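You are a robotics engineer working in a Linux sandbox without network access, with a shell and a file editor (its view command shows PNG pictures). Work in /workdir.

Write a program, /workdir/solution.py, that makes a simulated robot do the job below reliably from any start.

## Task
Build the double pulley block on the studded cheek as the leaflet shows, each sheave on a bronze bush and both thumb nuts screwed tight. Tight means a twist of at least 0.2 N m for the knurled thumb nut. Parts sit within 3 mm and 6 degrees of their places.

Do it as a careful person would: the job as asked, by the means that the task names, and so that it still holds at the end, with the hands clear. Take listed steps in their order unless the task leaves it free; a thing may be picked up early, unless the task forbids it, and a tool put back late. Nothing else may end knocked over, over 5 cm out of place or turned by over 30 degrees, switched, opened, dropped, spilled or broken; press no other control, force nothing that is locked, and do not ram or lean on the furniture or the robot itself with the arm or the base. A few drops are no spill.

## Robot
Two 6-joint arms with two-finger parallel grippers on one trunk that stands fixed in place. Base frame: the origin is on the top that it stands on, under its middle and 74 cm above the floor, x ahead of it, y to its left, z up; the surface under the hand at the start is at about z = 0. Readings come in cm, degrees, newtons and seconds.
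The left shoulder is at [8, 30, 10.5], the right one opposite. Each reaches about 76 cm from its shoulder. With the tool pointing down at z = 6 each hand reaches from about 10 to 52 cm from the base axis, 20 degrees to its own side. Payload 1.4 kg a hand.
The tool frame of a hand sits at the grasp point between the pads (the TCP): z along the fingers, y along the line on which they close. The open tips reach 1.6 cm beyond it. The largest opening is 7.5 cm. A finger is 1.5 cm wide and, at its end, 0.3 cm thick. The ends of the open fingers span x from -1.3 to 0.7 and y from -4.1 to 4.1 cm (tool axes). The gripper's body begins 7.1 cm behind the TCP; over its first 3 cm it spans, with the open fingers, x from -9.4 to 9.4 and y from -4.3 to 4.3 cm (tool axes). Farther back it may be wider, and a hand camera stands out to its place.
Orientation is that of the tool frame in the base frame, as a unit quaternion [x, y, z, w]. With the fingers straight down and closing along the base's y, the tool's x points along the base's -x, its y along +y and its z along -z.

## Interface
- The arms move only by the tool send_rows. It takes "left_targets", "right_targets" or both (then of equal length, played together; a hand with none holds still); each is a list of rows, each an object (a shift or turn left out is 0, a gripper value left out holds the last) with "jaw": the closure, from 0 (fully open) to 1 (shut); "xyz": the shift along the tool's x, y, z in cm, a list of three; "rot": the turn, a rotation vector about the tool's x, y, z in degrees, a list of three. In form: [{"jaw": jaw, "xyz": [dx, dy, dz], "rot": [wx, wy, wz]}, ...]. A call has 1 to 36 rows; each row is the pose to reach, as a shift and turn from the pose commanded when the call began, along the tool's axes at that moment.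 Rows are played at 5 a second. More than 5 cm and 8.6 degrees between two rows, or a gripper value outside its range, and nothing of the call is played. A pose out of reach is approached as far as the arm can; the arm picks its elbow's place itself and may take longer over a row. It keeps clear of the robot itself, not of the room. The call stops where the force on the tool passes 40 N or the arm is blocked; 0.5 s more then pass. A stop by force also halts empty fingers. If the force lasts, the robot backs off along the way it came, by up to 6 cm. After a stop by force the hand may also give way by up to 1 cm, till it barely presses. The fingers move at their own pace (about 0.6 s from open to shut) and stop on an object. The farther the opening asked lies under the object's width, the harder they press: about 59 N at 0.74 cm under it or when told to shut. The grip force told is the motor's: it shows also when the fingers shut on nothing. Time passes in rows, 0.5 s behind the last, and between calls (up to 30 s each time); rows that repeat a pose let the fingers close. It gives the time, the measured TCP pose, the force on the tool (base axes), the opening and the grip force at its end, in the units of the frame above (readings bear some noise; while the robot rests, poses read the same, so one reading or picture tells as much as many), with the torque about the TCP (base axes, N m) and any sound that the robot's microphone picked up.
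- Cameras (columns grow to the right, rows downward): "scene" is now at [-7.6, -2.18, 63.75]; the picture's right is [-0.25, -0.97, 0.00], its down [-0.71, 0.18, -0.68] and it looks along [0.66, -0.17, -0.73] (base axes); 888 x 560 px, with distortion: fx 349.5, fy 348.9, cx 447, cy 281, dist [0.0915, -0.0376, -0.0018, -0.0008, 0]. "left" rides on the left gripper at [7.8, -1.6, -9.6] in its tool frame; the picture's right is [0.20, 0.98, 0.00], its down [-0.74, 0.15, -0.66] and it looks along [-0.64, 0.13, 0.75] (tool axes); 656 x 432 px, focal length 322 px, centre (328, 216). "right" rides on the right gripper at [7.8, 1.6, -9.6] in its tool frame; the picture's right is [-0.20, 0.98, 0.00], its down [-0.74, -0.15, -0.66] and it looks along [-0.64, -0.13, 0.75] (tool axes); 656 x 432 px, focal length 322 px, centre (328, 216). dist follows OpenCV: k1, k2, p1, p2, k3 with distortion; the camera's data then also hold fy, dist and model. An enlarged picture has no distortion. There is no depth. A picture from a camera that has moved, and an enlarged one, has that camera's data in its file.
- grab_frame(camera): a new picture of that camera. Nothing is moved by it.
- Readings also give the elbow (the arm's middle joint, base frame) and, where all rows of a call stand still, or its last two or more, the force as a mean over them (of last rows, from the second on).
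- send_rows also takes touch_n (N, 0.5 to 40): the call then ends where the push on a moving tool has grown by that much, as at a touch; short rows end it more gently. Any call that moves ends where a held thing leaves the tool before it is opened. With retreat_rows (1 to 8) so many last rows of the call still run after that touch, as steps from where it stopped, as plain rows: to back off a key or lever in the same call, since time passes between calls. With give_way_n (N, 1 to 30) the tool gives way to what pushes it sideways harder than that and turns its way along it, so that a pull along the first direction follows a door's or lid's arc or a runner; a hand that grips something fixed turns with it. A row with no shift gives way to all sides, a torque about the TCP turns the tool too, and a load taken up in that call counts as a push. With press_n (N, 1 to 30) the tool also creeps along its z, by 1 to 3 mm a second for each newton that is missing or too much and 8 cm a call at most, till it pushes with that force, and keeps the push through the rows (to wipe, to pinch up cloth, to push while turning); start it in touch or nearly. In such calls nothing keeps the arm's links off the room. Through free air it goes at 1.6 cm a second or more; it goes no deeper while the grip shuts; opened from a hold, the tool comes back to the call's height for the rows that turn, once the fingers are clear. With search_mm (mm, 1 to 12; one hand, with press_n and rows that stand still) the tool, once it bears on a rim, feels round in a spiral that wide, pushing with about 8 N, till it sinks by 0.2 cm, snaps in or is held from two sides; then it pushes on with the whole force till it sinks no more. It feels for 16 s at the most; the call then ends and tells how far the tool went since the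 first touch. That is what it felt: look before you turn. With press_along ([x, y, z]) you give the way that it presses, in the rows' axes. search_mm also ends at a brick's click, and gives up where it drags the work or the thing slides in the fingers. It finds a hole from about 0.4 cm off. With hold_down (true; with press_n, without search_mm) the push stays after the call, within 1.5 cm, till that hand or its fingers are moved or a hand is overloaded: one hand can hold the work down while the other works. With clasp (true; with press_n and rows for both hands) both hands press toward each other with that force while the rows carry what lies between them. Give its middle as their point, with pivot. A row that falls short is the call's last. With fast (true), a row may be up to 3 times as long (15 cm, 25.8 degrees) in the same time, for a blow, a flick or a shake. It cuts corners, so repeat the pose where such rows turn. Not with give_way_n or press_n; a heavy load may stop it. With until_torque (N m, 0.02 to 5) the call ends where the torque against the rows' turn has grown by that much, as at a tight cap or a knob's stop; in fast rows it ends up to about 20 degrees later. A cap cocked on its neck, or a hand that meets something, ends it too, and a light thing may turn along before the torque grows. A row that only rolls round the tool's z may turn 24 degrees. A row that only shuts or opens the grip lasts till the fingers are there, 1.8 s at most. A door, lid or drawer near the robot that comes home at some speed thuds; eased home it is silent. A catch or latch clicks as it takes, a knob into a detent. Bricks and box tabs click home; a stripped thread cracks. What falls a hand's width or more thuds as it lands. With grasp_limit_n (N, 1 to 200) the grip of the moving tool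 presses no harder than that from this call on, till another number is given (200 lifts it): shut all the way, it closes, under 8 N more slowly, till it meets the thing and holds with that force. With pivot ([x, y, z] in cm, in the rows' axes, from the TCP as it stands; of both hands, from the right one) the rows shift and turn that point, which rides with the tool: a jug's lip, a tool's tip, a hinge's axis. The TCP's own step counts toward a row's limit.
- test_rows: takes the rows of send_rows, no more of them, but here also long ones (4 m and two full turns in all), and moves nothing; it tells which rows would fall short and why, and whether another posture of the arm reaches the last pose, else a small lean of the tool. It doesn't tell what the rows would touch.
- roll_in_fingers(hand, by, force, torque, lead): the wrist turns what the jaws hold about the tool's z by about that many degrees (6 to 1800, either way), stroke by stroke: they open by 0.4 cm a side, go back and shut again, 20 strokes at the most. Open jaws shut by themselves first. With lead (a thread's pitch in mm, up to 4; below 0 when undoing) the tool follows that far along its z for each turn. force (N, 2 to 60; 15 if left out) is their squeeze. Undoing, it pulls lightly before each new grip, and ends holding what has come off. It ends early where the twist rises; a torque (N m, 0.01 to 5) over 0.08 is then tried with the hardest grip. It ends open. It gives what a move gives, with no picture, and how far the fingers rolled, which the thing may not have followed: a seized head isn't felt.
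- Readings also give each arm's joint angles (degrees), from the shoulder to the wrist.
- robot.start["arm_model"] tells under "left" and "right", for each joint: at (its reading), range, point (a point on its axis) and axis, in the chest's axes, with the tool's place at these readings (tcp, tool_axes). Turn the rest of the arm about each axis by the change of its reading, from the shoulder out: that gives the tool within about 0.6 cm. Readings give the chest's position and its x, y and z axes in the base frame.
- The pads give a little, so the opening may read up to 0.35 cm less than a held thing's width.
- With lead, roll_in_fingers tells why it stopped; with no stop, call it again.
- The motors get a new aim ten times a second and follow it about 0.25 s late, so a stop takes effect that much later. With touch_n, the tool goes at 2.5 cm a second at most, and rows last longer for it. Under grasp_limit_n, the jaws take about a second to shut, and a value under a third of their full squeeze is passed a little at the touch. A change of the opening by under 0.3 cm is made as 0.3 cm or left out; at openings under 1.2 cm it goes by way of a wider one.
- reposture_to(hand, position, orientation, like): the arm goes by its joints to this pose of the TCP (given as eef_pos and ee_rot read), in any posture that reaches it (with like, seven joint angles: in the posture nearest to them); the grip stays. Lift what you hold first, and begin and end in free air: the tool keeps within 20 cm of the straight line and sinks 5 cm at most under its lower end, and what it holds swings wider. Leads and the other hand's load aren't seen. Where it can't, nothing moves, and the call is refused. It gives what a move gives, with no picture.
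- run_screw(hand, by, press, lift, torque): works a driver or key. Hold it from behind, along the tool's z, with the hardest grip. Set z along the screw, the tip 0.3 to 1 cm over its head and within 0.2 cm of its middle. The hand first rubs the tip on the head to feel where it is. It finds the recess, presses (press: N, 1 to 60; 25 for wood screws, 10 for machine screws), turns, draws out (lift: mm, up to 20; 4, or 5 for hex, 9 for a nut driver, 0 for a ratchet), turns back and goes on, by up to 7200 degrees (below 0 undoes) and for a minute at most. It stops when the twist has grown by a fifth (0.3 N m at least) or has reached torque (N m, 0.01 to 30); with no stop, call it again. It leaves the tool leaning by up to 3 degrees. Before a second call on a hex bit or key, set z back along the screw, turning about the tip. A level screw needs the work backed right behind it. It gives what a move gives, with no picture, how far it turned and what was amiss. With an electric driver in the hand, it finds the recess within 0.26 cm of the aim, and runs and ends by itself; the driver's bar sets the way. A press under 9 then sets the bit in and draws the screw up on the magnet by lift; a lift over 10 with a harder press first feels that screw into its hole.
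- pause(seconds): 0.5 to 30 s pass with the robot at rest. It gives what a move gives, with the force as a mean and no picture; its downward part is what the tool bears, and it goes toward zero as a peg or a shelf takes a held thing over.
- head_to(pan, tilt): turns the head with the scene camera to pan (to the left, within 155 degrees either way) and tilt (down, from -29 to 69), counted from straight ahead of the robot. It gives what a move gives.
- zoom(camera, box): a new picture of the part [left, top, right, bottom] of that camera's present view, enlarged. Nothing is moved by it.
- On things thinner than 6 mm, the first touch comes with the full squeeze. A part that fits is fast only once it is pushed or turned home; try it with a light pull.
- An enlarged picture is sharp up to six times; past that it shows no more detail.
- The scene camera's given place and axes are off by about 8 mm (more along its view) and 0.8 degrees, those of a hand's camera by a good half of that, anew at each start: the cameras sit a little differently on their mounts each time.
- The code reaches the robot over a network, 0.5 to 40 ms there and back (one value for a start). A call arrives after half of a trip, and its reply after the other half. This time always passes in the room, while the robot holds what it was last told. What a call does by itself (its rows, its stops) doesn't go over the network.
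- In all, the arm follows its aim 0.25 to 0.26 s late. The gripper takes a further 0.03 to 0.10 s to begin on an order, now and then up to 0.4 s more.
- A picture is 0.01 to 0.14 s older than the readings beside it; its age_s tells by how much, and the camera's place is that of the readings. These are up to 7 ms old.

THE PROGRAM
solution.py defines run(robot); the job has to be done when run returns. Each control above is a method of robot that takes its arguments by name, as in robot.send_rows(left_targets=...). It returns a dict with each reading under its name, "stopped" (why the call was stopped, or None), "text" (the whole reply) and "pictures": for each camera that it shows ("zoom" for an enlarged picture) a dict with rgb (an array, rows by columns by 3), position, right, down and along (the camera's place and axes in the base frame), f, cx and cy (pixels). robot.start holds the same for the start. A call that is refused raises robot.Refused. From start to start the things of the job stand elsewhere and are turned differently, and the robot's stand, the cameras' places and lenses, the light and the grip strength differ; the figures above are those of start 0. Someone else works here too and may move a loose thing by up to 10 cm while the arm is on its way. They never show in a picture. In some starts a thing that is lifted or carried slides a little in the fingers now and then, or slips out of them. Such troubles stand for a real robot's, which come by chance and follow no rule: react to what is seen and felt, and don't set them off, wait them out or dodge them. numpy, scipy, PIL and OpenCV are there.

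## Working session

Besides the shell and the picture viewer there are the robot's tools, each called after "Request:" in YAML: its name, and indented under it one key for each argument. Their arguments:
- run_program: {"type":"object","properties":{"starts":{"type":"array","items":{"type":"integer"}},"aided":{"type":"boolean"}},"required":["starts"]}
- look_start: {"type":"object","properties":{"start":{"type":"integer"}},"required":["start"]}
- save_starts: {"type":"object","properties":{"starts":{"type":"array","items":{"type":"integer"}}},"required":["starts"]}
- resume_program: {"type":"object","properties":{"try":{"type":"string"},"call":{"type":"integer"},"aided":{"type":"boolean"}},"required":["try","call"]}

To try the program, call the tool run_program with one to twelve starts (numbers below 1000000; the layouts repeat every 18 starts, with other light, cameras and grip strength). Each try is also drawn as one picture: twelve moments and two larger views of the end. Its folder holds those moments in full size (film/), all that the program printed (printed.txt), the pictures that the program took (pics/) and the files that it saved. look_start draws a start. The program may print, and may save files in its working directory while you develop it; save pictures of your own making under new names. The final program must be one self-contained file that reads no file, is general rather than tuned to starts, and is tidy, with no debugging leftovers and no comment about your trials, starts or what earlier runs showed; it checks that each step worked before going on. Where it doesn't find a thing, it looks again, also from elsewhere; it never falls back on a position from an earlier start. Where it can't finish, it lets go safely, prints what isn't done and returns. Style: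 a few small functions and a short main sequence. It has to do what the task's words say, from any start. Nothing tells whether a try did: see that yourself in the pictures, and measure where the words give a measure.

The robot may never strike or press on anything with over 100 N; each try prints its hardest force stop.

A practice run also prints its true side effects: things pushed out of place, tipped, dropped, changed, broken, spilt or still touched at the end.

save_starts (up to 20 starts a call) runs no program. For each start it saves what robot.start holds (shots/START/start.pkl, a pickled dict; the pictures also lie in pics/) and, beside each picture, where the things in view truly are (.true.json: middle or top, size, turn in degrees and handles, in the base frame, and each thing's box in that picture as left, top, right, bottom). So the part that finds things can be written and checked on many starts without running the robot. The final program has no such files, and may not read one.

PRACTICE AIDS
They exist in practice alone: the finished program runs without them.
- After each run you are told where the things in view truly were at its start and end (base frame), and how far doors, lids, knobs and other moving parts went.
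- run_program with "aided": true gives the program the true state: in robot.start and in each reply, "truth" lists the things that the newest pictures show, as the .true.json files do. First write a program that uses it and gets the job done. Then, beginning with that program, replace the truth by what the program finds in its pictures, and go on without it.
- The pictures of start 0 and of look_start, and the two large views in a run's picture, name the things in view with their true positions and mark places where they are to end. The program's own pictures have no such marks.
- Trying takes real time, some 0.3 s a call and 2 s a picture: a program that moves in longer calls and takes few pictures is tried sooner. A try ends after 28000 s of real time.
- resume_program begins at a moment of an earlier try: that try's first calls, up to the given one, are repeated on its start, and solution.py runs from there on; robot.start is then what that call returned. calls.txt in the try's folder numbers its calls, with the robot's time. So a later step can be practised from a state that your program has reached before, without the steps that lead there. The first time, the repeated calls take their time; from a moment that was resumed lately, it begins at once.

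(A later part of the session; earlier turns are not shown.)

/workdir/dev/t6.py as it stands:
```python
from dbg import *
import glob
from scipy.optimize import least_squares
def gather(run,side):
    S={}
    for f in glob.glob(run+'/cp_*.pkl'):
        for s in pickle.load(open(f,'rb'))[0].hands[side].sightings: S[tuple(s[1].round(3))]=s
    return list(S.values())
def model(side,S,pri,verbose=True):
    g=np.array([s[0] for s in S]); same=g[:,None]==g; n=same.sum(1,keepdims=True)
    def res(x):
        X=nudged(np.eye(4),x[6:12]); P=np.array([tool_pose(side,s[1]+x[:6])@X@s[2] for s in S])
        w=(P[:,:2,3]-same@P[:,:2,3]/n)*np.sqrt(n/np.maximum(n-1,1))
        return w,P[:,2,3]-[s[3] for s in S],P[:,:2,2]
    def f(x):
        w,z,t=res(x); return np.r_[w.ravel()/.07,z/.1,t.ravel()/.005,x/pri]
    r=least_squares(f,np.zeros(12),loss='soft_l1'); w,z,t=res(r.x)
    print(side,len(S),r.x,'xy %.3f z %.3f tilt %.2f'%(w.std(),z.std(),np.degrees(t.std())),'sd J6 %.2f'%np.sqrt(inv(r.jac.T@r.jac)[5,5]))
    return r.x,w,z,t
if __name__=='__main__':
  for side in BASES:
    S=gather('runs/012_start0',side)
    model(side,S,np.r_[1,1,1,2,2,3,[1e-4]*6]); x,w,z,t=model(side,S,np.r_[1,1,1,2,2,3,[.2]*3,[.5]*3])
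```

```bash
cd /workdir; cat > dev/t7.py <<'E'
from t6 import *
for run in sys.argv[1:]:
  for side in BASES:
    S=gather(run,side); g=[s[0] for s in S]; m=max(g,key=g.count); S=[s for s in S if s[0]==m]
    model(side,S,np.r_[1,1,1,2,2,3,[1e-4]*6]); x,w,z,t=model(side,S,np.r_[1,1,1,2,2,3,[.2]*3,[.5]*3])
    print(np.c_[w*10,z*10,np.degrees(t)].T.round(1))
E
python3 dev/t7.py runs/013_start{0,7,12}; grep -h 'CHECKP\|skip\|STOP\|not\|no ' runs/013_*/log.txt | cut -c1-200
```

```text
left 12 [ 0.02  0.08  0.91  1.01  0.51 -3.93  0.    0.   -0.   -0.    0.   -0.  ] xy 0.107 z 0.076 tilt 0.11 sd J6 0.35
left 12 [ 0.01  0.01  1.13  0.9   0.46 -3.65  0.17  0.07 -0.06 -0.08 -0.03  0.03] xy 0.069 z 0.083 tilt 0.12 sd J6 0.62
[[-0.8 -0.7  0.1 -0.8  0.1 -0.6 -0.3  0.7  1.1  0.3  0.3  0.5]
 [-0.1 -1.   0.9 -1.1  0.5 -0.4 -0.3  0.7  0.4  1.5 -0.2 -0.9]
 [ 0.2  1.3 -0.7  1.8 -0.1  0.2  0.1 -0.1 -0.6 -0.5 -1.3  0.6]
 [ 0.   0.1  0.1  0.1  0.2 -0.   0.   0.1  0.   0.   0.1 -0.1]
 [-0.1  0.2 -0.2  0.2 -0.1  0.   0.1 -0.1  0.1 -0.2  0.1  0.1]]
right 12 [-0.   -0.42  0.74 -0.29 -0.19  1.51  0.   -0.   -0.    0.    0.    0.  ] xy 0.102 z 0.049 tilt 0.14 sd J6 0.35
right 12 [ 0.   -0.35  0.84 -0.39 -0.05  1.04  0.11 -0.11 -0.1   0.23 -0.08  0.02] xy 0.060 z 0.056 tilt 0.11 sd J6 0.59
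[[-0.7  0.2 -0.6  0.9 -0.2  0.9  0.3 -0.9  0.  -0.7  0.4  0.3]
 [ 0.9 -1.2  0.2 -0.4  0.2 -0.9 -0.4  0.5  0.3 -0.2  0.6  0.4]
 [ 0.1 -0.5  1.6  0.   0.2  0.5 -0.1  0.1 -0.7 -0.2  0.1 -0.5]
 [-0.   0.2  0.1 -0.1  0.   0.1  0.1  0.1  0.   0.1 -0.2  0. ]
 [ 0.1  0.3 -0.1  0.1 -0.   0.   0.1  0.  -0.1  0.  -0.1 -0.2]]
left 13 [ 0.   -0.13 -0.83  1.    2.39 -0.45  0.   -0.   -0.    0.    0.    0.  ] xy 0.086 z 0.081 tilt 0.18 sd J6 0.37
left 13 [-0.01 -0.13 -0.33  0.46  2.45 -0.54  0.1   0.01 -0.23  0.08  0.07  0.01] xy 0.062 z 0.087 tilt 0.17 sd J6 0.62
[[-0.2 -0.7 -0.2 -0.6 -0.  -0.5 -0.1  0.9  0.6  0.6  0.2 -0.3  0.2]
 [-0.  -1.1  1.6 -0.8  0.6  0.2 -0.7  0.3 -0.2  0.3  0.4  0.5 -1.1]
 [ 0.2  1.2 -0.2  1.7 -1.   0.2  0.2  0.1 -1.3 -0.9  0.4 -1.2  0.4]
 [-0.1  0.2  0.1  0.2  0.3 -0.1  0.1 -0.1  0.   0.  -0.   0.3  0.1]
 [-0.   0.2 -0.4  0.2 -0.2 -0.1  0.3 -0.   0.1 -0.1  0.   0.   0.2]]
right 13 [-0.02 -0.21 -0.43  3.19 -0.48 -1.32  0.   -0.   -0.    0.    0.    0.  ] xy 0.090 z 0.058 tilt 0.12 sd J6 0.36
right 13 [ 0.   -0.11  0.06  2.63 -0.45 -1.54  0.08 -0.1  -0.29  0.05 -0.    0.08] xy 0.046 z 0.061 tilt 0.13 sd J6 0.60
[[-0.1  0.1  0.1  0.1 -0.4  0.6  0.5 -0.8  0.7  0.  -1.1  0.1  0.2]
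 [-0.1 -0.3  0.8 -0.5  0.4 -0.5 -0.4  0.1  0.3 -0.4  0.   0.7 -0.1]
 [ 0.4 -0.3  1.1 -0.2  0.2  0.  -0.7  0.4 -0.8 -0.5  0.7  0.3 -1. ]
 [-0.  -0.   0.1 -0.  -0.  -0.   0.2  0.1  0.1  0.   0.  -0.2  0.2]
 [ 0.   0.1 -0.2  0.1 -0.2  0.   0.1  0.1 -0.2  0.1  0.  -0.2 -0.2]]
left 13 [ 0.03  0.44  0.47  1.63 -0.18 -3.83  0.    0.   -0.    0.    0.    0.  ] xy 0.090 z 0.065 tilt 0.15 sd J6 0.35
left 13 [ 0.02  0.36  0.8   1.3  -0.11 -3.84  0.08  0.02 -0.11  0.1   0.11  0.05] xy 0.072 z 0.067 tilt 0.12 sd J6 0.62
[[-0.8 -0.2  0.6 -0.6 -0.1 -1.   0.1  0.7  0.9 -0.1 -0.2  0.2  0.6]
 [-0.1 -1.4  1.5 -1.4  1.2 -0.4  0.   0.9  0.2  0.7 -0.6 -0.2 -0.4]
 [ 0.1  1.  -1.2  1.1 -0.5 -0.   0.1  0.1 -0.5 -0.2  0.6 -0.9  0.6]
 [ 0.1 -0.   0.  -0.   0.2 -0.   0.1  0.1  0.   0.1 -0.   0.1 -0.1]
 [-0.1  0.2 -0.3  0.2 -0.2 -0.   0.1 -0.1  0.1 -0.1  0.   0.1  0.2]]
right 12 [-0.02 -0.23  0.95  2.57 -3.63 -4.88  0.   -0.   -0.    0.   -0.    0.  ] xy 0.101 z 0.059 tilt 0.14 sd J6 0.34
right 12 [ 0.   -0.12  1.06  2.5  -3.61 -5.2   0.12 -0.12 -0.12  0.07 -0.17  0.12] xy 0.067 z 0.065 tilt 0.10 sd J6 0.62
[[-0.3 -0.  -1.4  0.4 -0.6  0.3  0.8 -1.2  1.   0.4  0.2  0.5]
 [-0.  -0.1  1.  -0.1  0.3 -0.9 -0.3  0.3  0.2 -1.3  0.7  0.2]
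 [ 0.3  0.2  1.5 -0.2  0.2  0.1  0.3 -0.2 -1.  -0.9  0.4 -0.7]
 [-0.  -0.   0.2 -0.  -0.1  0.1 -0.   0.1  0.   0.2 -0.1  0. ]
 [ 0.1  0.1 -0.2  0.1 -0.1  0.1 -0.   0.1 -0.1  0.1  0.  -0.2]]
[0 0] CHECKPOINT cheek real 1 cpu 1 [array([0., 0., 0., 0., 0., 0.]), array([0., 0., 0., 0., 0., 0.])]
[21 38] skip
[47 91] skip
[51 102] CHECKPOINT dance real 78 cpu 20 [array([ 0.01,  0.18,  0.77,  1.05,  0.51, -3.92]), array([-0.  , -0.27,  0.53, -0.23, -0.19,  1.49])]
[21 30] CHECKPOINT cheek real 25 cpu 7 [array([ 0.  ,  0.38,  0.43,  1.59, -0.25, -1.82]), array([0., 0., 0., 0., 0., 0.])]
[68 117] skip
[72 128] CHECKPOINT dance real 100 cpu 25 [array([ 0.01,  0.42,  0.47,  1.62, -0.2 , -3.81]), array([-0.01, -0.1 ,  0.73,  2.65, -3.64, -4.93])]
[22 31] CHECKPOINT cheek real 24 cpu 5 [array([0., 0., 0., 0., 0., 0.]), array([-0.  , -0.03,  0.04,  1.98,  0.38, -0.35])]
[76 138] CHECKPOINT dance real 105 cpu 23 [array([ 0.  , -0.06, -0.9 ,  1.  ,  2.39, -0.48]), array([-0.02, -0.12, -0.49,  3.14, -0.43, -1.23])]
```

```bash
cd /workdir; ls; ls dev dev/src runs; wc -l dev/src/*
```

```text
dev
pics
runs
shots
solution.py
start0
dev:
__pycache__
base.py
build.py
dbg.py
err1.py
err2.py
exp.py
fing.py
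geo1.py
geo2.py
geo3.py
geo4.py
harness.py
kin.py
kin0.py
lay.py
lib.py
mont.py
ov.py
src
t1.py
t2.py
t3.py
t4.py
t5.py
t6.py
t7.py
tl.py
vis0.py

dev/src:
00_head.py
10_poses.py
20_shapes.py
30_vision.py
40_hand.py
50_plan.py
70_job.py

runs:
002_start0
003_start0
004_start14
004_start25
004_start7
004_start8
005_start0
005_start18
006_start0
007_start0
008_start0
009_start0
010_start0
011_start0
012_start0
013_start0
013_start12
013_start7
   18 dev/src/00_head.py
   91 dev/src/10_poses.py
  178 dev/src/20_shapes.py
  147 dev/src/30_vision.py
   93 dev/src/40_hand.py
  162 dev/src/50_plan.py
  178 dev/src/70_job.py
  867 total
```

```bash
cd /workdir; cat dev/src/00_head.py dev/src/10_poses.py dev/src/20_shapes.py
```

```text
"""Builds the double pulley block on the studded cheek.

The scene camera finds the parts; the hand cameras measure each part, its seat in the fingers and
the block by fitting their edges. Lengths are in cm, angles in degrees, poses are 4 x 4 matrices.
"""
import copy
import functools
import itertools

import cv2
import numpy as np
from numpy.linalg import inv, norm
from scipy.optimize import least_squares
from scipy.spatial.transform import Rotation


class Trouble(Exception):
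    """A step did not work."""
# ---------------------------------------------------------------- poses and kinematics

BASES = {"left": np.array([6.0, 30.0, 10.5]), "right": np.array([6.0, -30.0, 10.5])}
UPPER_ARM, FOREARM, WRIST, TOOL = 26.4, (24.5, 0.0, 6.0), 7.4, (4.4, 0.0, 16.63)
JOINT_RANGES = np.array([[-145, 145], [-88, 118], [18, 175], [-178, -2], [-88, 88], [-118, 118]])


def shift(x=0.0, y=0.0, z=0.0):
    pose = np.eye(4)
    pose[:3, 3] = x, y, z
    return pose


def turn(axis, degrees):
    i, j = {"x": (1, 2), "y": (2, 0), "z": (0, 1)}[axis]
    pose = np.eye(4)
    pose[i, i] = pose[j, j] = np.cos(np.radians(degrees))
    pose[j, i] = np.sin(np.radians(degrees))
    pose[i, j] = -pose[j, i]
    return pose


def make_pose(position, rotation):
    pose = shift(*position)
    pose[:3, :3] = rotation.as_matrix()
    return pose


def apply(pose, points):
    return np.asarray(points) @ pose[:3, :3].T + pose[:3, 3]


def nudged(pose, step):
    """The pose shifted by step[:3] and turned about its own origin by step[3:]."""
    turned = Rotation.from_rotvec(step[3:], degrees=True) * Rotation.from_matrix(pose[:3, :3])
    return make_pose(pose[:3, 3] + step[:3], turned)


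def difference(start, end):
    """The step that nudges start to end."""
    spin = Rotation.from_matrix(end[:3, :3] @ start[:3, :3].T).as_rotvec(degrees=True)
    return np.r_[end[:3, 3] - start[:3, 3], spin]


def tilt_of(pose):
    return np.degrees(np.arccos(np.clip(pose[2, 2], -1, 1)))


def yaw_of(pose):
    return np.degrees(np.arctan2(pose[1, 0], pose[0, 0]))


def apart(a, b):
    """The level distance between two poses."""
    return norm(a[:2, 3] - b[:2, 3])


def links(side, joints):
    """The frames of shoulder, elbow, forearm end, wrist and tool."""
    shoulder = shift(*BASES[side]) @ turn("z", joints[0]) @ shift(2.0) @ turn("y", joints[1])
    elbow = shoulder @ shift(z=UPPER_ARM) @ turn("y", joints[2] - 90)
    forearm = elbow @ shift(*FOREARM) @ turn("y", joints[3])
    wrist = forearm @ shift(z=-WRIST) @ turn("x", joints[4]) @ turn("z", joints[5]) @ turn("y", 180)
    return shoulder, elbow, forearm, wrist, wrist @ shift(*TOOL)


def tool_pose(side, joints):
    return links(side, joints)[-1]


def joints_for(side, tool):
    """The joint angles for a tool pose; the arm comes out straight where it is too short."""
    wrist = apply(tool, np.negative(TOOL)) - BASES[side]
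    swing = np.degrees(np.arctan2(wrist[1], wrist[0]))
    rest = turn("z", -swing) @ tool @ turn("y", 180)
    pitch = np.arctan2(rest[0, 2], rest[2, 2])
    out = np.hypot(wrist[0], wrist[1]) - 2.0 + WRIST * np.sin(pitch)
    up = wrist[2] + WRIST * np.cos(pitch)
    span, lower = np.hypot(out, up), norm(FOREARM)
    cosines = [(span**2 + UPPER_ARM**2 - lower**2) / (2 * span * UPPER_ARM),
               (span**2 - UPPER_ARM**2 - lower**2) / (2 * lower * UPPER_ARM)]
    lift, bend = np.arccos(np.clip(cosines, -1, 1))
    shoulder, elbow = np.arctan2(out, up) - lift, bend + np.arctan2(FOREARM[2], FOREARM[0])
    rest_angles = [shoulder, elbow, pitch + np.pi / 2 - shoulder - elbow,
                   -np.arcsin(np.clip(rest[1, 2], -1, 1)), np.arctan2(rest[1, 0], rest[1, 1])]
    return np.r_[swing, np.degrees(rest_angles)]


def slack(joints):
    """How far the joints are from their nearest stop."""
    return min((joints - JOINT_RANGES[:, 0]).min(), (JOINT_RANGES[:, 1] - joints).min())
# ---------------------------------------------------------------- shapes

class Solid:
    """A body within the box low..high of its own frame; gap() is below zero inside it."""

    pose = np.eye(4)
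    drawn = True

    def moved(self, pose):
        other = copy.copy(self)
        other.pose = pose @ self.pose
        return other


class Box(Solid):
    def __init__(self, low, high, drawn=False):
        self.low, self.high, self.drawn = np.array(low, float), np.array(high, float), drawn

    def gap(self, points):
        beyond = np.maximum(self.low - points, points - self.high)
        return norm(np.maximum(beyond, 0), axis=-1) + np.minimum(beyond.max(-1), 0)

    def lines(self, eye):
        corners = np.array(list(itertools.product(*zip(self.low, self.high))))
        return [np.linspace(a, b, 16)[1:-1] for a, b in itertools.combinations(corners, 2) if (a != b).sum() == 1]


class Round(Solid):
    """An upright round or oval body. Profiles list (radius, height); bores list (x, profile)."""

    def __init__(self, profile, bores=(), marks=(), oval=False, x=0.0):
        self.profile, self.marks, self.oval, self.pose = np.array(profile, float), list(marks), oval, shift(x)
        self.bores = [(at, np.array(bore, float)) for at, bore in bores]
        self.radius = self.profile[:, 0].max()
        self.low = np.array([-self.radius, -self.radius * self.width(0), self.profile[0, 1]])
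        self.high = np.array([self.radius, self.radius * self.width(0), self.profile[-1, 1]])

    def width(self, x):
        return 0.46 * (1 - 0.172 * np.minimum((x / self.radius) ** 2, 1)) if self.oval else 1.0

    def gap(self, points):
        x, y, z = np.moveaxis(points, -1, 0)
        radius = np.interp(z, *self.profile.T[::-1])
        side = np.hypot(x, y) * (1 - radius / (np.hypot(x, y / self.width(x)) + 1e-9))
        for at, bore in self.bores:
            side = np.maximum(side, np.interp(z, *bore.T[::-1]) - np.hypot(x - at, y))
        end = np.maximum(self.low[2] - z, z - self.high[2])
        return np.hypot(np.maximum(side, 0), np.maximum(end, 0)) + np.minimum(np.maximum(side, end), 0)

    def lines(self, eye):
        lines = [circle(radius, z) for radius, z in list(self.profile) + self.marks]
        for line in lines:
            line[:, 1] *= self.width(line[:, 0])
        lines += [circle(radius, z) + [at, 0, 0] for at, bore in self.bores for radius, z in bore]
        if not self.oval and self.high[2] - self.low[2] > 0.5:
            heights = np.arange(self.low[2] + 0.2, self.high[2] - 0.2, 0.2)
            half = np.arccos(min(self.radius / np.hypot(eye[0], eye[1]), 1))
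            for angle in np.arctan2(eye[1], eye[0]) + [-half, half]:
                lines.append(np.array([[self.radius * np.cos(angle), self.radius * np.sin(angle), z] for z in heights]))
        return lines


class Finger(Solid):
    """A finger in the tool frame, with its pad at y = offset."""

    HEIGHTS = [-6.3, -4.8, -4.0, -3.0, -2.5, -2.0, -1.5, -1.0, -0.7, 0.0, 0.7, 1.35, 1.6]
    BACKS = [-9.4, -9.4, -6.6, -4.07, -3.72, -3.37, -3.01, -2.65, -2.45, -1.98, -1.4, -0.81, -0.58]
    THICKS = [3.0, 2.8, 2.6, 1.7, 1.273, 1.05, 0.828, 0.693, 0.612, 0.498, 0.37, 0.247, 0.2]
    FRONT = 0.57

    def __init__(self, offset):
        self.pose = shift(y=offset) @ np.diag([1, np.copysign(1, offset), 1, 1])
        self.low, self.high = np.array([-9.4, 0, -6.3]), np.array([self.FRONT, 3.0, 1.6])

    def gap(self, points):
        x, y, z = np.moveaxis(points, -1, 0)
        back, thick = np.interp(z, self.HEIGHTS, self.BACKS), np.interp(z, self.HEIGHTS, self.THICKS)
        return np.max([back - x, x - self.FRONT, -y, y - thick, z - 1.6, -6.3 - z], axis=0)

    def lines(self, eye):
        z = np.linspace(-2.5, 1.35, 30)
        back = np.c_[np.interp(z, self.HEIGHTS, self.BACKS), 0 * z, z]
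        front = np.c_[0 * z + self.FRONT, np.interp(z, self.HEIGHTS, self.THICKS), z]
        return [back, front, np.linspace([-0.4, 0, 1.6], [0.3, 0, 1.6], 8),
                np.linspace([0.47, 0.06, 1.6], [0.47, 0.14, 1.6], 4)]


def circle(radius, z):
    angle = np.linspace(0, 2 * np.pi, int(16 + 16 * radius), endpoint=False)
    return np.c_[radius * np.cos(angle), radius * np.sin(angle), z + 0 * angle]


def tube(radius, height, chamfer, bore, bore_chamfer, marks=()):
    def wall(r, c):
        return [(r - c, 0), (r, abs(c)), (r, height - abs(c)), (r - c, height)] if c else [(r, 0), (r, height)]
    return [Round(wall(radius, chamfer), [(0, wall(bore, -bore_chamfer))], [(r, height) for r in marks])]


def plate(holes):
    return [Round([(6.39, 0), (6.39, 0.8)], [(x, [(r, 0), (r, 0.8)]) for x, r in holes], oval=True)]


def moved(solids, pose):
    return [solid.moved(pose) for solid in solids]


def fingers(opening):
    return [Finger(opening / 2 + 1e-3), Finger(-opening / 2 - 1e-3)]


STUD_X, STUD_TOP, AXLE_TOP = 4.7, 7.705, 6.0
HOLES = [(-STUD_X, 0.463), (0, 0.652), (STUD_X, 0.463)]
SHAPES = {
    "bush": tube(0.91, 1.78, 0.082, 0.621, 0.082),
    "spacer": tube(0.802, 1.8, 0.085, 0.44, 0.085),
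    "sheave": tube(2.646, 1.642, 0.1, 0.928, 0.123, marks=(2.14, 1.35)),
    "washer": tube(1.151, 0.25, 0, 0.438, 0),
    "nut": tube(1.3, 1.2, 0.1, 0.431, 0),
    "top cheek": plate(HOLES),
    "hook plate": plate(HOLES) + [Box([6.3, -0.7, 0], [8.6, 0.7, 0.8]), Box([8.6, -2.3, 0], [13.2, 2.3, 0.8])],
    "cheek": plate([]) + [Round([(0.6, 0.8), (0.6, AXLE_TOP - 0.27), (0.4, AXLE_TOP)])]
    + [Round([(0.396, 0.8), (0.396, 5.78), (0.396, STUD_TOP - 0.21), (0.24, STUD_TOP)], x=x) for x in (-STUD_X, STUD_X)],
    "stand": [Box([-5, -2, 0], [5, 2, 0.8], drawn=True)]
    + [Round(profile, x=x) for x in (-3, 3) for profile in ([(0.6, 0.8), (0.6, 2.2)], [(0.33, 2.2), (0.33, 2.9)])],
    "rack": [Box([-7, -3.6, 0], [13.7, 12.2, 0.8])] + [Box([x - 0.6, -3.6, 0], [x + 0.6, 12.2, 1.8]) for x in (-2, 4.2)],
    "leaflet": [Box([-21, 0, 0], [21, 6, 29.7]).moved(turn("x", -26.8)), Box([-21, 5, 0], [21, 20, 10]),
                Box([-200, 19, 0], [200, 60, 100])],
    "pole": [Round([(radius, 0), (radius, height)]) for radius, height in ((5.3, 1.2), (3.6, 6), (2.4, 70))],
}
LEVELS = (0.0, 0.8, 1.8, 2.2)
PLATES = ("cheek", "hook plate", "top cheek")


class Thing:
    def __init__(self, kind, pose):
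        self.kind, self.pose, self.shape = kind, pose, list(SHAPES[kind])

    @property
    def solids(self):
        return moved(self.shape, self.pose)


def height_of(kind):
    return max(solid.high[2] for solid in SHAPES[kind])


def gripped_width(kind):
    return 2 * SHAPES[kind][kind == "cheek"].high[1]


def hidden(points, eye, solids):
    """Which of the points the solids hide from the eye."""
    result = np.zeros(len(points), bool)
    for solid in solids:
        into = inv(solid.pose)
        start = apply(into, points)
        ray = apply(into, eye) - start + 1e-9
        a, b = (solid.low - start) / ray, (solid.high - start) / ray
        near = np.maximum(np.minimum(a, b).max(1), 0.03 / norm(ray, axis=1))
        far = np.minimum(np.maximum(a, b).min(1), 1)
        hit = (near < far) & ~result
        if hit.any():
            steps = np.linspace(near[hit], far[hit], 20)[..., None]
            result[hit] = (solid.gap(start[hit] + steps * ray[hit]) < -0.004).any(0)
    return result


def outline(solids, eye, blockers=()):
    """Points on the edges of the solids that the eye sees, and the edges' directions there."""
    points, directions = [], []
    for solid in solids:
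        for line in solid.lines(apply(inv(solid.pose), eye)) if solid.drawn else ():
            line = apply(solid.pose, line)
            points.append(line)
            directions.append(np.gradient(line, axis=0, edge_order=2))
    points, directions = np.vstack(points), np.vstack(directions)
    seen = ~hidden(points, eye, list(solids) + list(blockers))
    return points[seen], directions[seen] / norm(directions[seen], axis=1, keepdims=True)
```

```bash
cd /workdir; cat dev/src/30_vision.py dev/src/40_hand.py
```

```text
# ---------------------------------------------------------------- fitting shapes to pictures

def camera_pose(picture):
    axes = np.array([picture["right"], picture["down"], picture["along"]], float).T
    return make_pose(picture["position"], Rotation.from_matrix(axes))


class View:
    """A picture with its camera's pose and lens."""

    def __init__(self, picture, pose):
        self.rgb, self.pose, self.eye = picture["rgb"], pose, pose[:3, 3]
        self.focal = np.array([picture["f"], picture.get("fy", picture["f"])])
        self.centre = np.array([picture["cx"], picture["cy"]]) - 0.5
        self.size = np.array(self.rgb.shape[1::-1])

    def lab(self):
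        lab = cv2.cvtColor(self.rgb.astype(np.float32) / 255, cv2.COLOR_RGB2Lab)
        return cv2.GaussianBlur(lab * np.float32([1, 1.5, 1.5]), (0, 0), 0.8)

    def pixels(self, points):
        ahead = (points - self.eye) @ self.pose[:3, :3]
        return ahead[..., :2] / np.maximum(ahead[..., 2:], 0.1) * self.focal + self.centre

    def shows(self, points):
        pixels = self.pixels(points)
        return ((pixels > 2) & (pixels < self.size - 3)).all(-1)

    def scale(self, point):
        """Pixels per cm at the point."""
        return self.focal[0] / max((point - self.eye) @ self.pose[:3, 2], 0.1)

    def box_round(self, point, span):
        """The part of the picture that shows about span cm round the point."""
        half = self.size / 2 * np.clip(span * self.scale(point) / self.size[1], 1 / 6, 1)
        middle = np.clip(self.pixels(point), half, self.size - half)
        return np.r_[middle - half, middle + half].tolist()

    def sample(self, pixels, image=None):
        image = self.lab if image is None else image
        return cv2.remap(image, pixels.astype(np.float32), None, cv2.INTER_LINEAR, borderMode=cv2.BORDER_REPLICATE)


class EdgeProbe:
    """The contrast across a shape's edges in a view, and how a small step of the shape moves them."""

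    def __init__(self, view, points, directions, origin):
        shown = view.shows(points)
        self.view, points, directions = view, points[shown], directions[shown]
        self.pixels = view.pixels(points)
        along = view.pixels(points + 0.01 * directions) - self.pixels
        self.along = along / (norm(along, axis=1, keepdims=True) + 1e-9)
        self.across = self.along[:, ::-1] * [-1, 1]
        pull = np.stack([((view.pixels(points + 0.01 * axis) - self.pixels) * self.across).sum(1) * 100
                         for axis in np.eye(3)], axis=1)
        self.slopes = np.c_[pull, np.radians(np.cross(points - origin, pull))]

    def contrast(self, width):
        lines = self.pixels[:, None] + self.across[:, None] * np.arange(-width - 1, width + 2)[:, None]
        colours = sum(self.view.sample(lines + aside * self.along[:, None]) for aside in (-1.2, 0, 1.2)) / 3
        return norm(colours[:, 2:] - colours[:, :-2], axis=2)

    def nearest_edges(self, near):
        """The distance in pixels to the likeliest edge at each point, and that edge's contrast."""
        width = int(2.5 * near) + 2
        contrast = self.contrast(width)
        before, here, after = contrast[:, :-2], contrast[:, 1:-1], contrast[:, 2:]
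        offsets = np.arange(1 - width, width)
        merit = ((here >= before) & (here > after)) * here / (here + 4) * np.exp(-0.5 * (offsets / near) ** 2)
        best = np.arange(len(merit)), merit.argmax(1)
        fraction = 0.5 * (before - after)[best] / np.minimum((before + after - 2 * here)[best], -1e-6)
        return offsets[best[1]] + np.clip(fraction, -0.5, 0.5), here[best] * (merit[best] > 0.05)

    def best_step(self, spread):
        """The step within the spread that lays the edges on most contrast, by shrinking random search."""
        slopes, random = self.slopes * spread, np.random.default_rng(0)
        width = int(np.clip(2.5 * norm(slopes, axis=1).max(), 6, 120))
        contrast = self.contrast(width)
        merit, mean, covariance = contrast / (contrast + 6), np.zeros(6), np.eye(6)
        for _ in range(10):
            steps = random.multivariate_normal(mean, covariance, 600)
            blur = np.sqrt(((slopes @ covariance) * slopes).sum(1).mean()) / 5
            cells = np.clip(np.rint(steps @ slopes.T).astype(int) + width, 0, 2 * width)
            scores = cv2.GaussianBlur(merit, (0, 1), max(blur, 0.5))[np.arange(len(merit)), cells].mean(1)
            best = steps[np.argsort(-scores)[:40]]
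            mean, covariance = best.mean(0), np.cov(best.T) * 1.2 + 1e-8 * np.eye(6)
        return mean * spread


def fit(view, shape, pose, spread, blockers=(), rounds=2):
    """Fits the shape's pose to the view. Gives the pose and the share of edges that were found."""
    start, spread = pose, np.asarray(spread, float) + 1e-6
    for stage, near in enumerate([None] * rounds + [3, 2, 1.5]):
        if stage <= rounds:
            edges = outline(shape, apply(inv(pose), view.eye), moved(blockers, inv(pose)))
        probe = EdgeProbe(view, apply(pose, edges[0]), edges[1] @ pose[:3, :3].T, pose[:3, 3]) if len(edges[0]) else None
        if probe is None or len(probe.pixels) < 25:
            return start, 0.0
        if near is None:
            pose = nudged(pose, probe.best_step(spread * 0.4**stage))
            continue
        distance, contrast = probe.nearest_edges(near)
        slopes, drift, step = probe.slopes * spread, difference(start, pose) / spread, np.zeros(6)
        for _ in range(8):
            weights = contrast / (contrast + 6) / (1 + (2 * (distance - slopes @ step) / near) ** 2) ** 2
            step = np.linalg.solve(slopes.T @ (slopes * weights[:, None]) + 0.3 * np.eye(6),
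                                   slopes.T @ (weights * distance) - 0.3 * drift)
        pose = nudged(pose, step * spread)
    return pose, float(np.mean((abs(distance - slopes @ step) < 1) * contrast / (contrast + 1.5)))


def edge_maps(view, centre, half, cell):
    """The view flattened onto the level square round centre, as edge strength in 8 directions."""
    steps = np.arange(-half, half + 1) * cell
    grid = centre + np.stack(np.broadcast_arrays(steps[None, :], steps[:, None], 0.0), axis=-1)
    smooth = cv2.GaussianBlur(view.lab, (0, 0), max(0.5 * cell * view.scale(centre), 0.3))
    flat = view.sample(view.pixels(grid), smooth)
    dx, dy = cv2.Sobel(flat, -1, 1, 0, scale=0.25), cv2.Sobel(flat, -1, 0, 1, scale=0.25)
    xx, xy, yy = (dx * dx).sum(2), (dx * dy).sum(2), (dy * dy).sum(2)
    angles = np.arange(8, dtype=np.float32)[:, None, None] * np.pi / 8
    strength = np.sqrt(np.maximum(xx * np.sin(angles) ** 2 - xy * np.sin(2 * angles) + yy * np.cos(angles) ** 2, 0))
    return (strength - np.roll(strength, 4, axis=0)) / (np.sqrt(xx + yy) + 5) * view.shows(grid)


def search(view, shape, guesses, reach, count, blockers=()):
    """The likeliest poses of the shape within reach of one of the guesses, which differ in yaw only."""
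    size = max(norm(np.maximum(-solid.low, solid.high)[:2]) for solid in shape)
    cell = max(0.05 + 0.012 * size, 0.7 / view.scale(guesses[0][:3, 3]))
    centre = apply(guesses[0], [0, 0, shape[0].high[2]])
    span, templates = int(reach / cell), []
    for guess in guesses:
        points, directions = outline(moved(shape, guess), view.eye, blockers)
        here, there = (view.eye + ray * (centre[2] - view.eye[2]) / ray[:, 2:]
                       for ray in (points - view.eye, points + 0.01 * directions - view.eye))
        angles = np.rint(np.arctan2(*(there - here).T[1::-1]) * 8 / np.pi) % 8
        templates.append(np.unique(np.c_[angles, np.rint((here - centre)[:, :2] / cell)].astype(int), axis=0))
    border = max(abs(template[:, 1:]).max() for template in templates)
    maps, side = edge_maps(view, centre, span + border, cell), 2 * span + 1
    scores = np.array([sum(maps[k, border + y:border + y + side, border + x:border + x + side]
                           for k, x, y in template) / len(template) for template in templates])
    best, found = scores.max(0), []
    for _ in range(count):
        y, x = np.unravel_index(best.argmax(), best.shape)
        found.append(shift((x - span) * cell, (y - span) * cell) @ guesses[scores[:, y, x].argmax()])
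        cv2.circle(best, (int(x), int(y)), int(0.6 / cell), -1, -1)
    return found
# ---------------------------------------------------------------- the hands

FULL_OPENING = 7.5


class Hand:
    """An arm with its camera. Its poses are true ones: it learns the errors of its joint readings."""

    def __init__(self, robot, side):
        self.robot, self.side, self.lens = robot, side, robot.start["pictures"][side]
        self.offsets, self.sightings, self.visit = np.zeros(6), [], 0
        self.load = self.held = None
        self.note(robot.start)
        self.told_mount = inv(self.reading) @ camera_pose(self.lens)
        seen, _ = fit(View(self.lens, self.told_mount), fingers(self.opening), np.eye(4), [0.4] * 3 + [0.45] * 3, rounds=3)
        self.mount = inv(seen) @ self.told_mount

    def note(self, reply):
        self.reading = make_pose(reply[self.side + "_eef_pos"], Rotation.from_quat(reply[self.side + "_ee_rot"]))
        self.opening = reply[self.side + "_opening"]
        return reply

    @property
    def joints(self):
        return joints_for(self.side, self.reading) + self.offsets

    @property
    def pose(self):
        return tool_pose(self.side, self.joints)

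    @property
    def solids(self):
        """The fingers and what they hold."""
        load = moved(self.load.shape, self.held) if self.load else []
        return moved(fingers(gripped_width(self.load.kind) if self.load else self.opening) + load, self.pose)

    def follow(self, poses, opening=None, **options):
        """Sends the tool through the poses, which lie a row apart."""
        for first in range(0, len(poses), 36):
            rows = []
            for pose in poses[first:first + 36]:
                told = tool_pose(self.side, joints_for(self.side, pose) - self.offsets)
                step = difference(np.eye(4), inv(self.reading) @ told).tolist()
                rows.append({"xyz": step[:3], "rot": step[3:]})
                if opening is not None:
                    rows[-1]["jaw"] = float(np.clip(1 - opening / FULL_OPENING, 0, 1))
            reply = self.note(self.robot.send_rows(**{self.side + "_targets": rows}, **options))
            if reply["stopped"]:
                break
        return reply

    def move(self, target, pace=2.0, **options):
        """Moves the tool straight to the target, by pace cm a row at most."""
        start = self.pose
        step = difference(start, target)
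        rows = int(max(norm(step[:3]) / pace, norm(step[3:]) / 7)) + 1
        return self.follow([nudged(start, step * (row + 1) / rows) for row in range(rows)], **options)

    def settle(self, target, tolerance=0.06):
        """Works the tool onto the target against the joints' friction."""
        for _ in range(5):
            miss = difference(self.pose, target)
            if norm(miss * [1, 1, 0.5, 0.04, 0.04, 0.06]) < tolerance:
                break
            self.move(target)

    def set_opening(self, opening, **options):
        self.visit += 1
        return self.follow([self.pose] * 2, opening, **options)

    def look(self, point, span):
        """An enlarged picture that shows about span cm round the point."""
        box = View(self.lens, self.pose @ self.mount).box_round(point, span)
        picture = self.robot.zoom(camera=self.side, box=box)["pictures"]["zoom"]
        self.reading = camera_pose(picture) @ inv(self.told_mount)
        return View(picture, self.pose @ self.mount)

    def learn(self, name, seen, height):
        """Corrects the joint offsets by the sighting of a thing that stands upright at a known height."""
        in_tool = inv(self.pose) @ seen
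        self.sightings = self.sightings[-60:] + [(f"{name} {self.visit}", self.joints - self.offsets, in_tool, height)]
        groups = np.array([sighting[0] for sighting in self.sightings])
        same = groups[:, None] == groups

        def misfit(offsets):
            poses = np.array([tool_pose(self.side, joints + offsets) @ local for _, joints, local, _ in self.sightings])
            wander = poses[:, :2, 3] - same @ poses[:, :2, 3] / same.sum(1, keepdims=True)
            heights = poses[:, 2, 3] - [sighting[3] for sighting in self.sightings]
            return np.r_[wander.ravel() / 0.1, heights / 0.12, poses[:, :2, 2].ravel() / 0.006,
                         offsets / [1, 1, 1, 2, 2, 3]]

        self.offsets = least_squares(misfit, self.offsets, loss="soft_l1", max_nfev=4).x
        return self.pose @ in_tool
```

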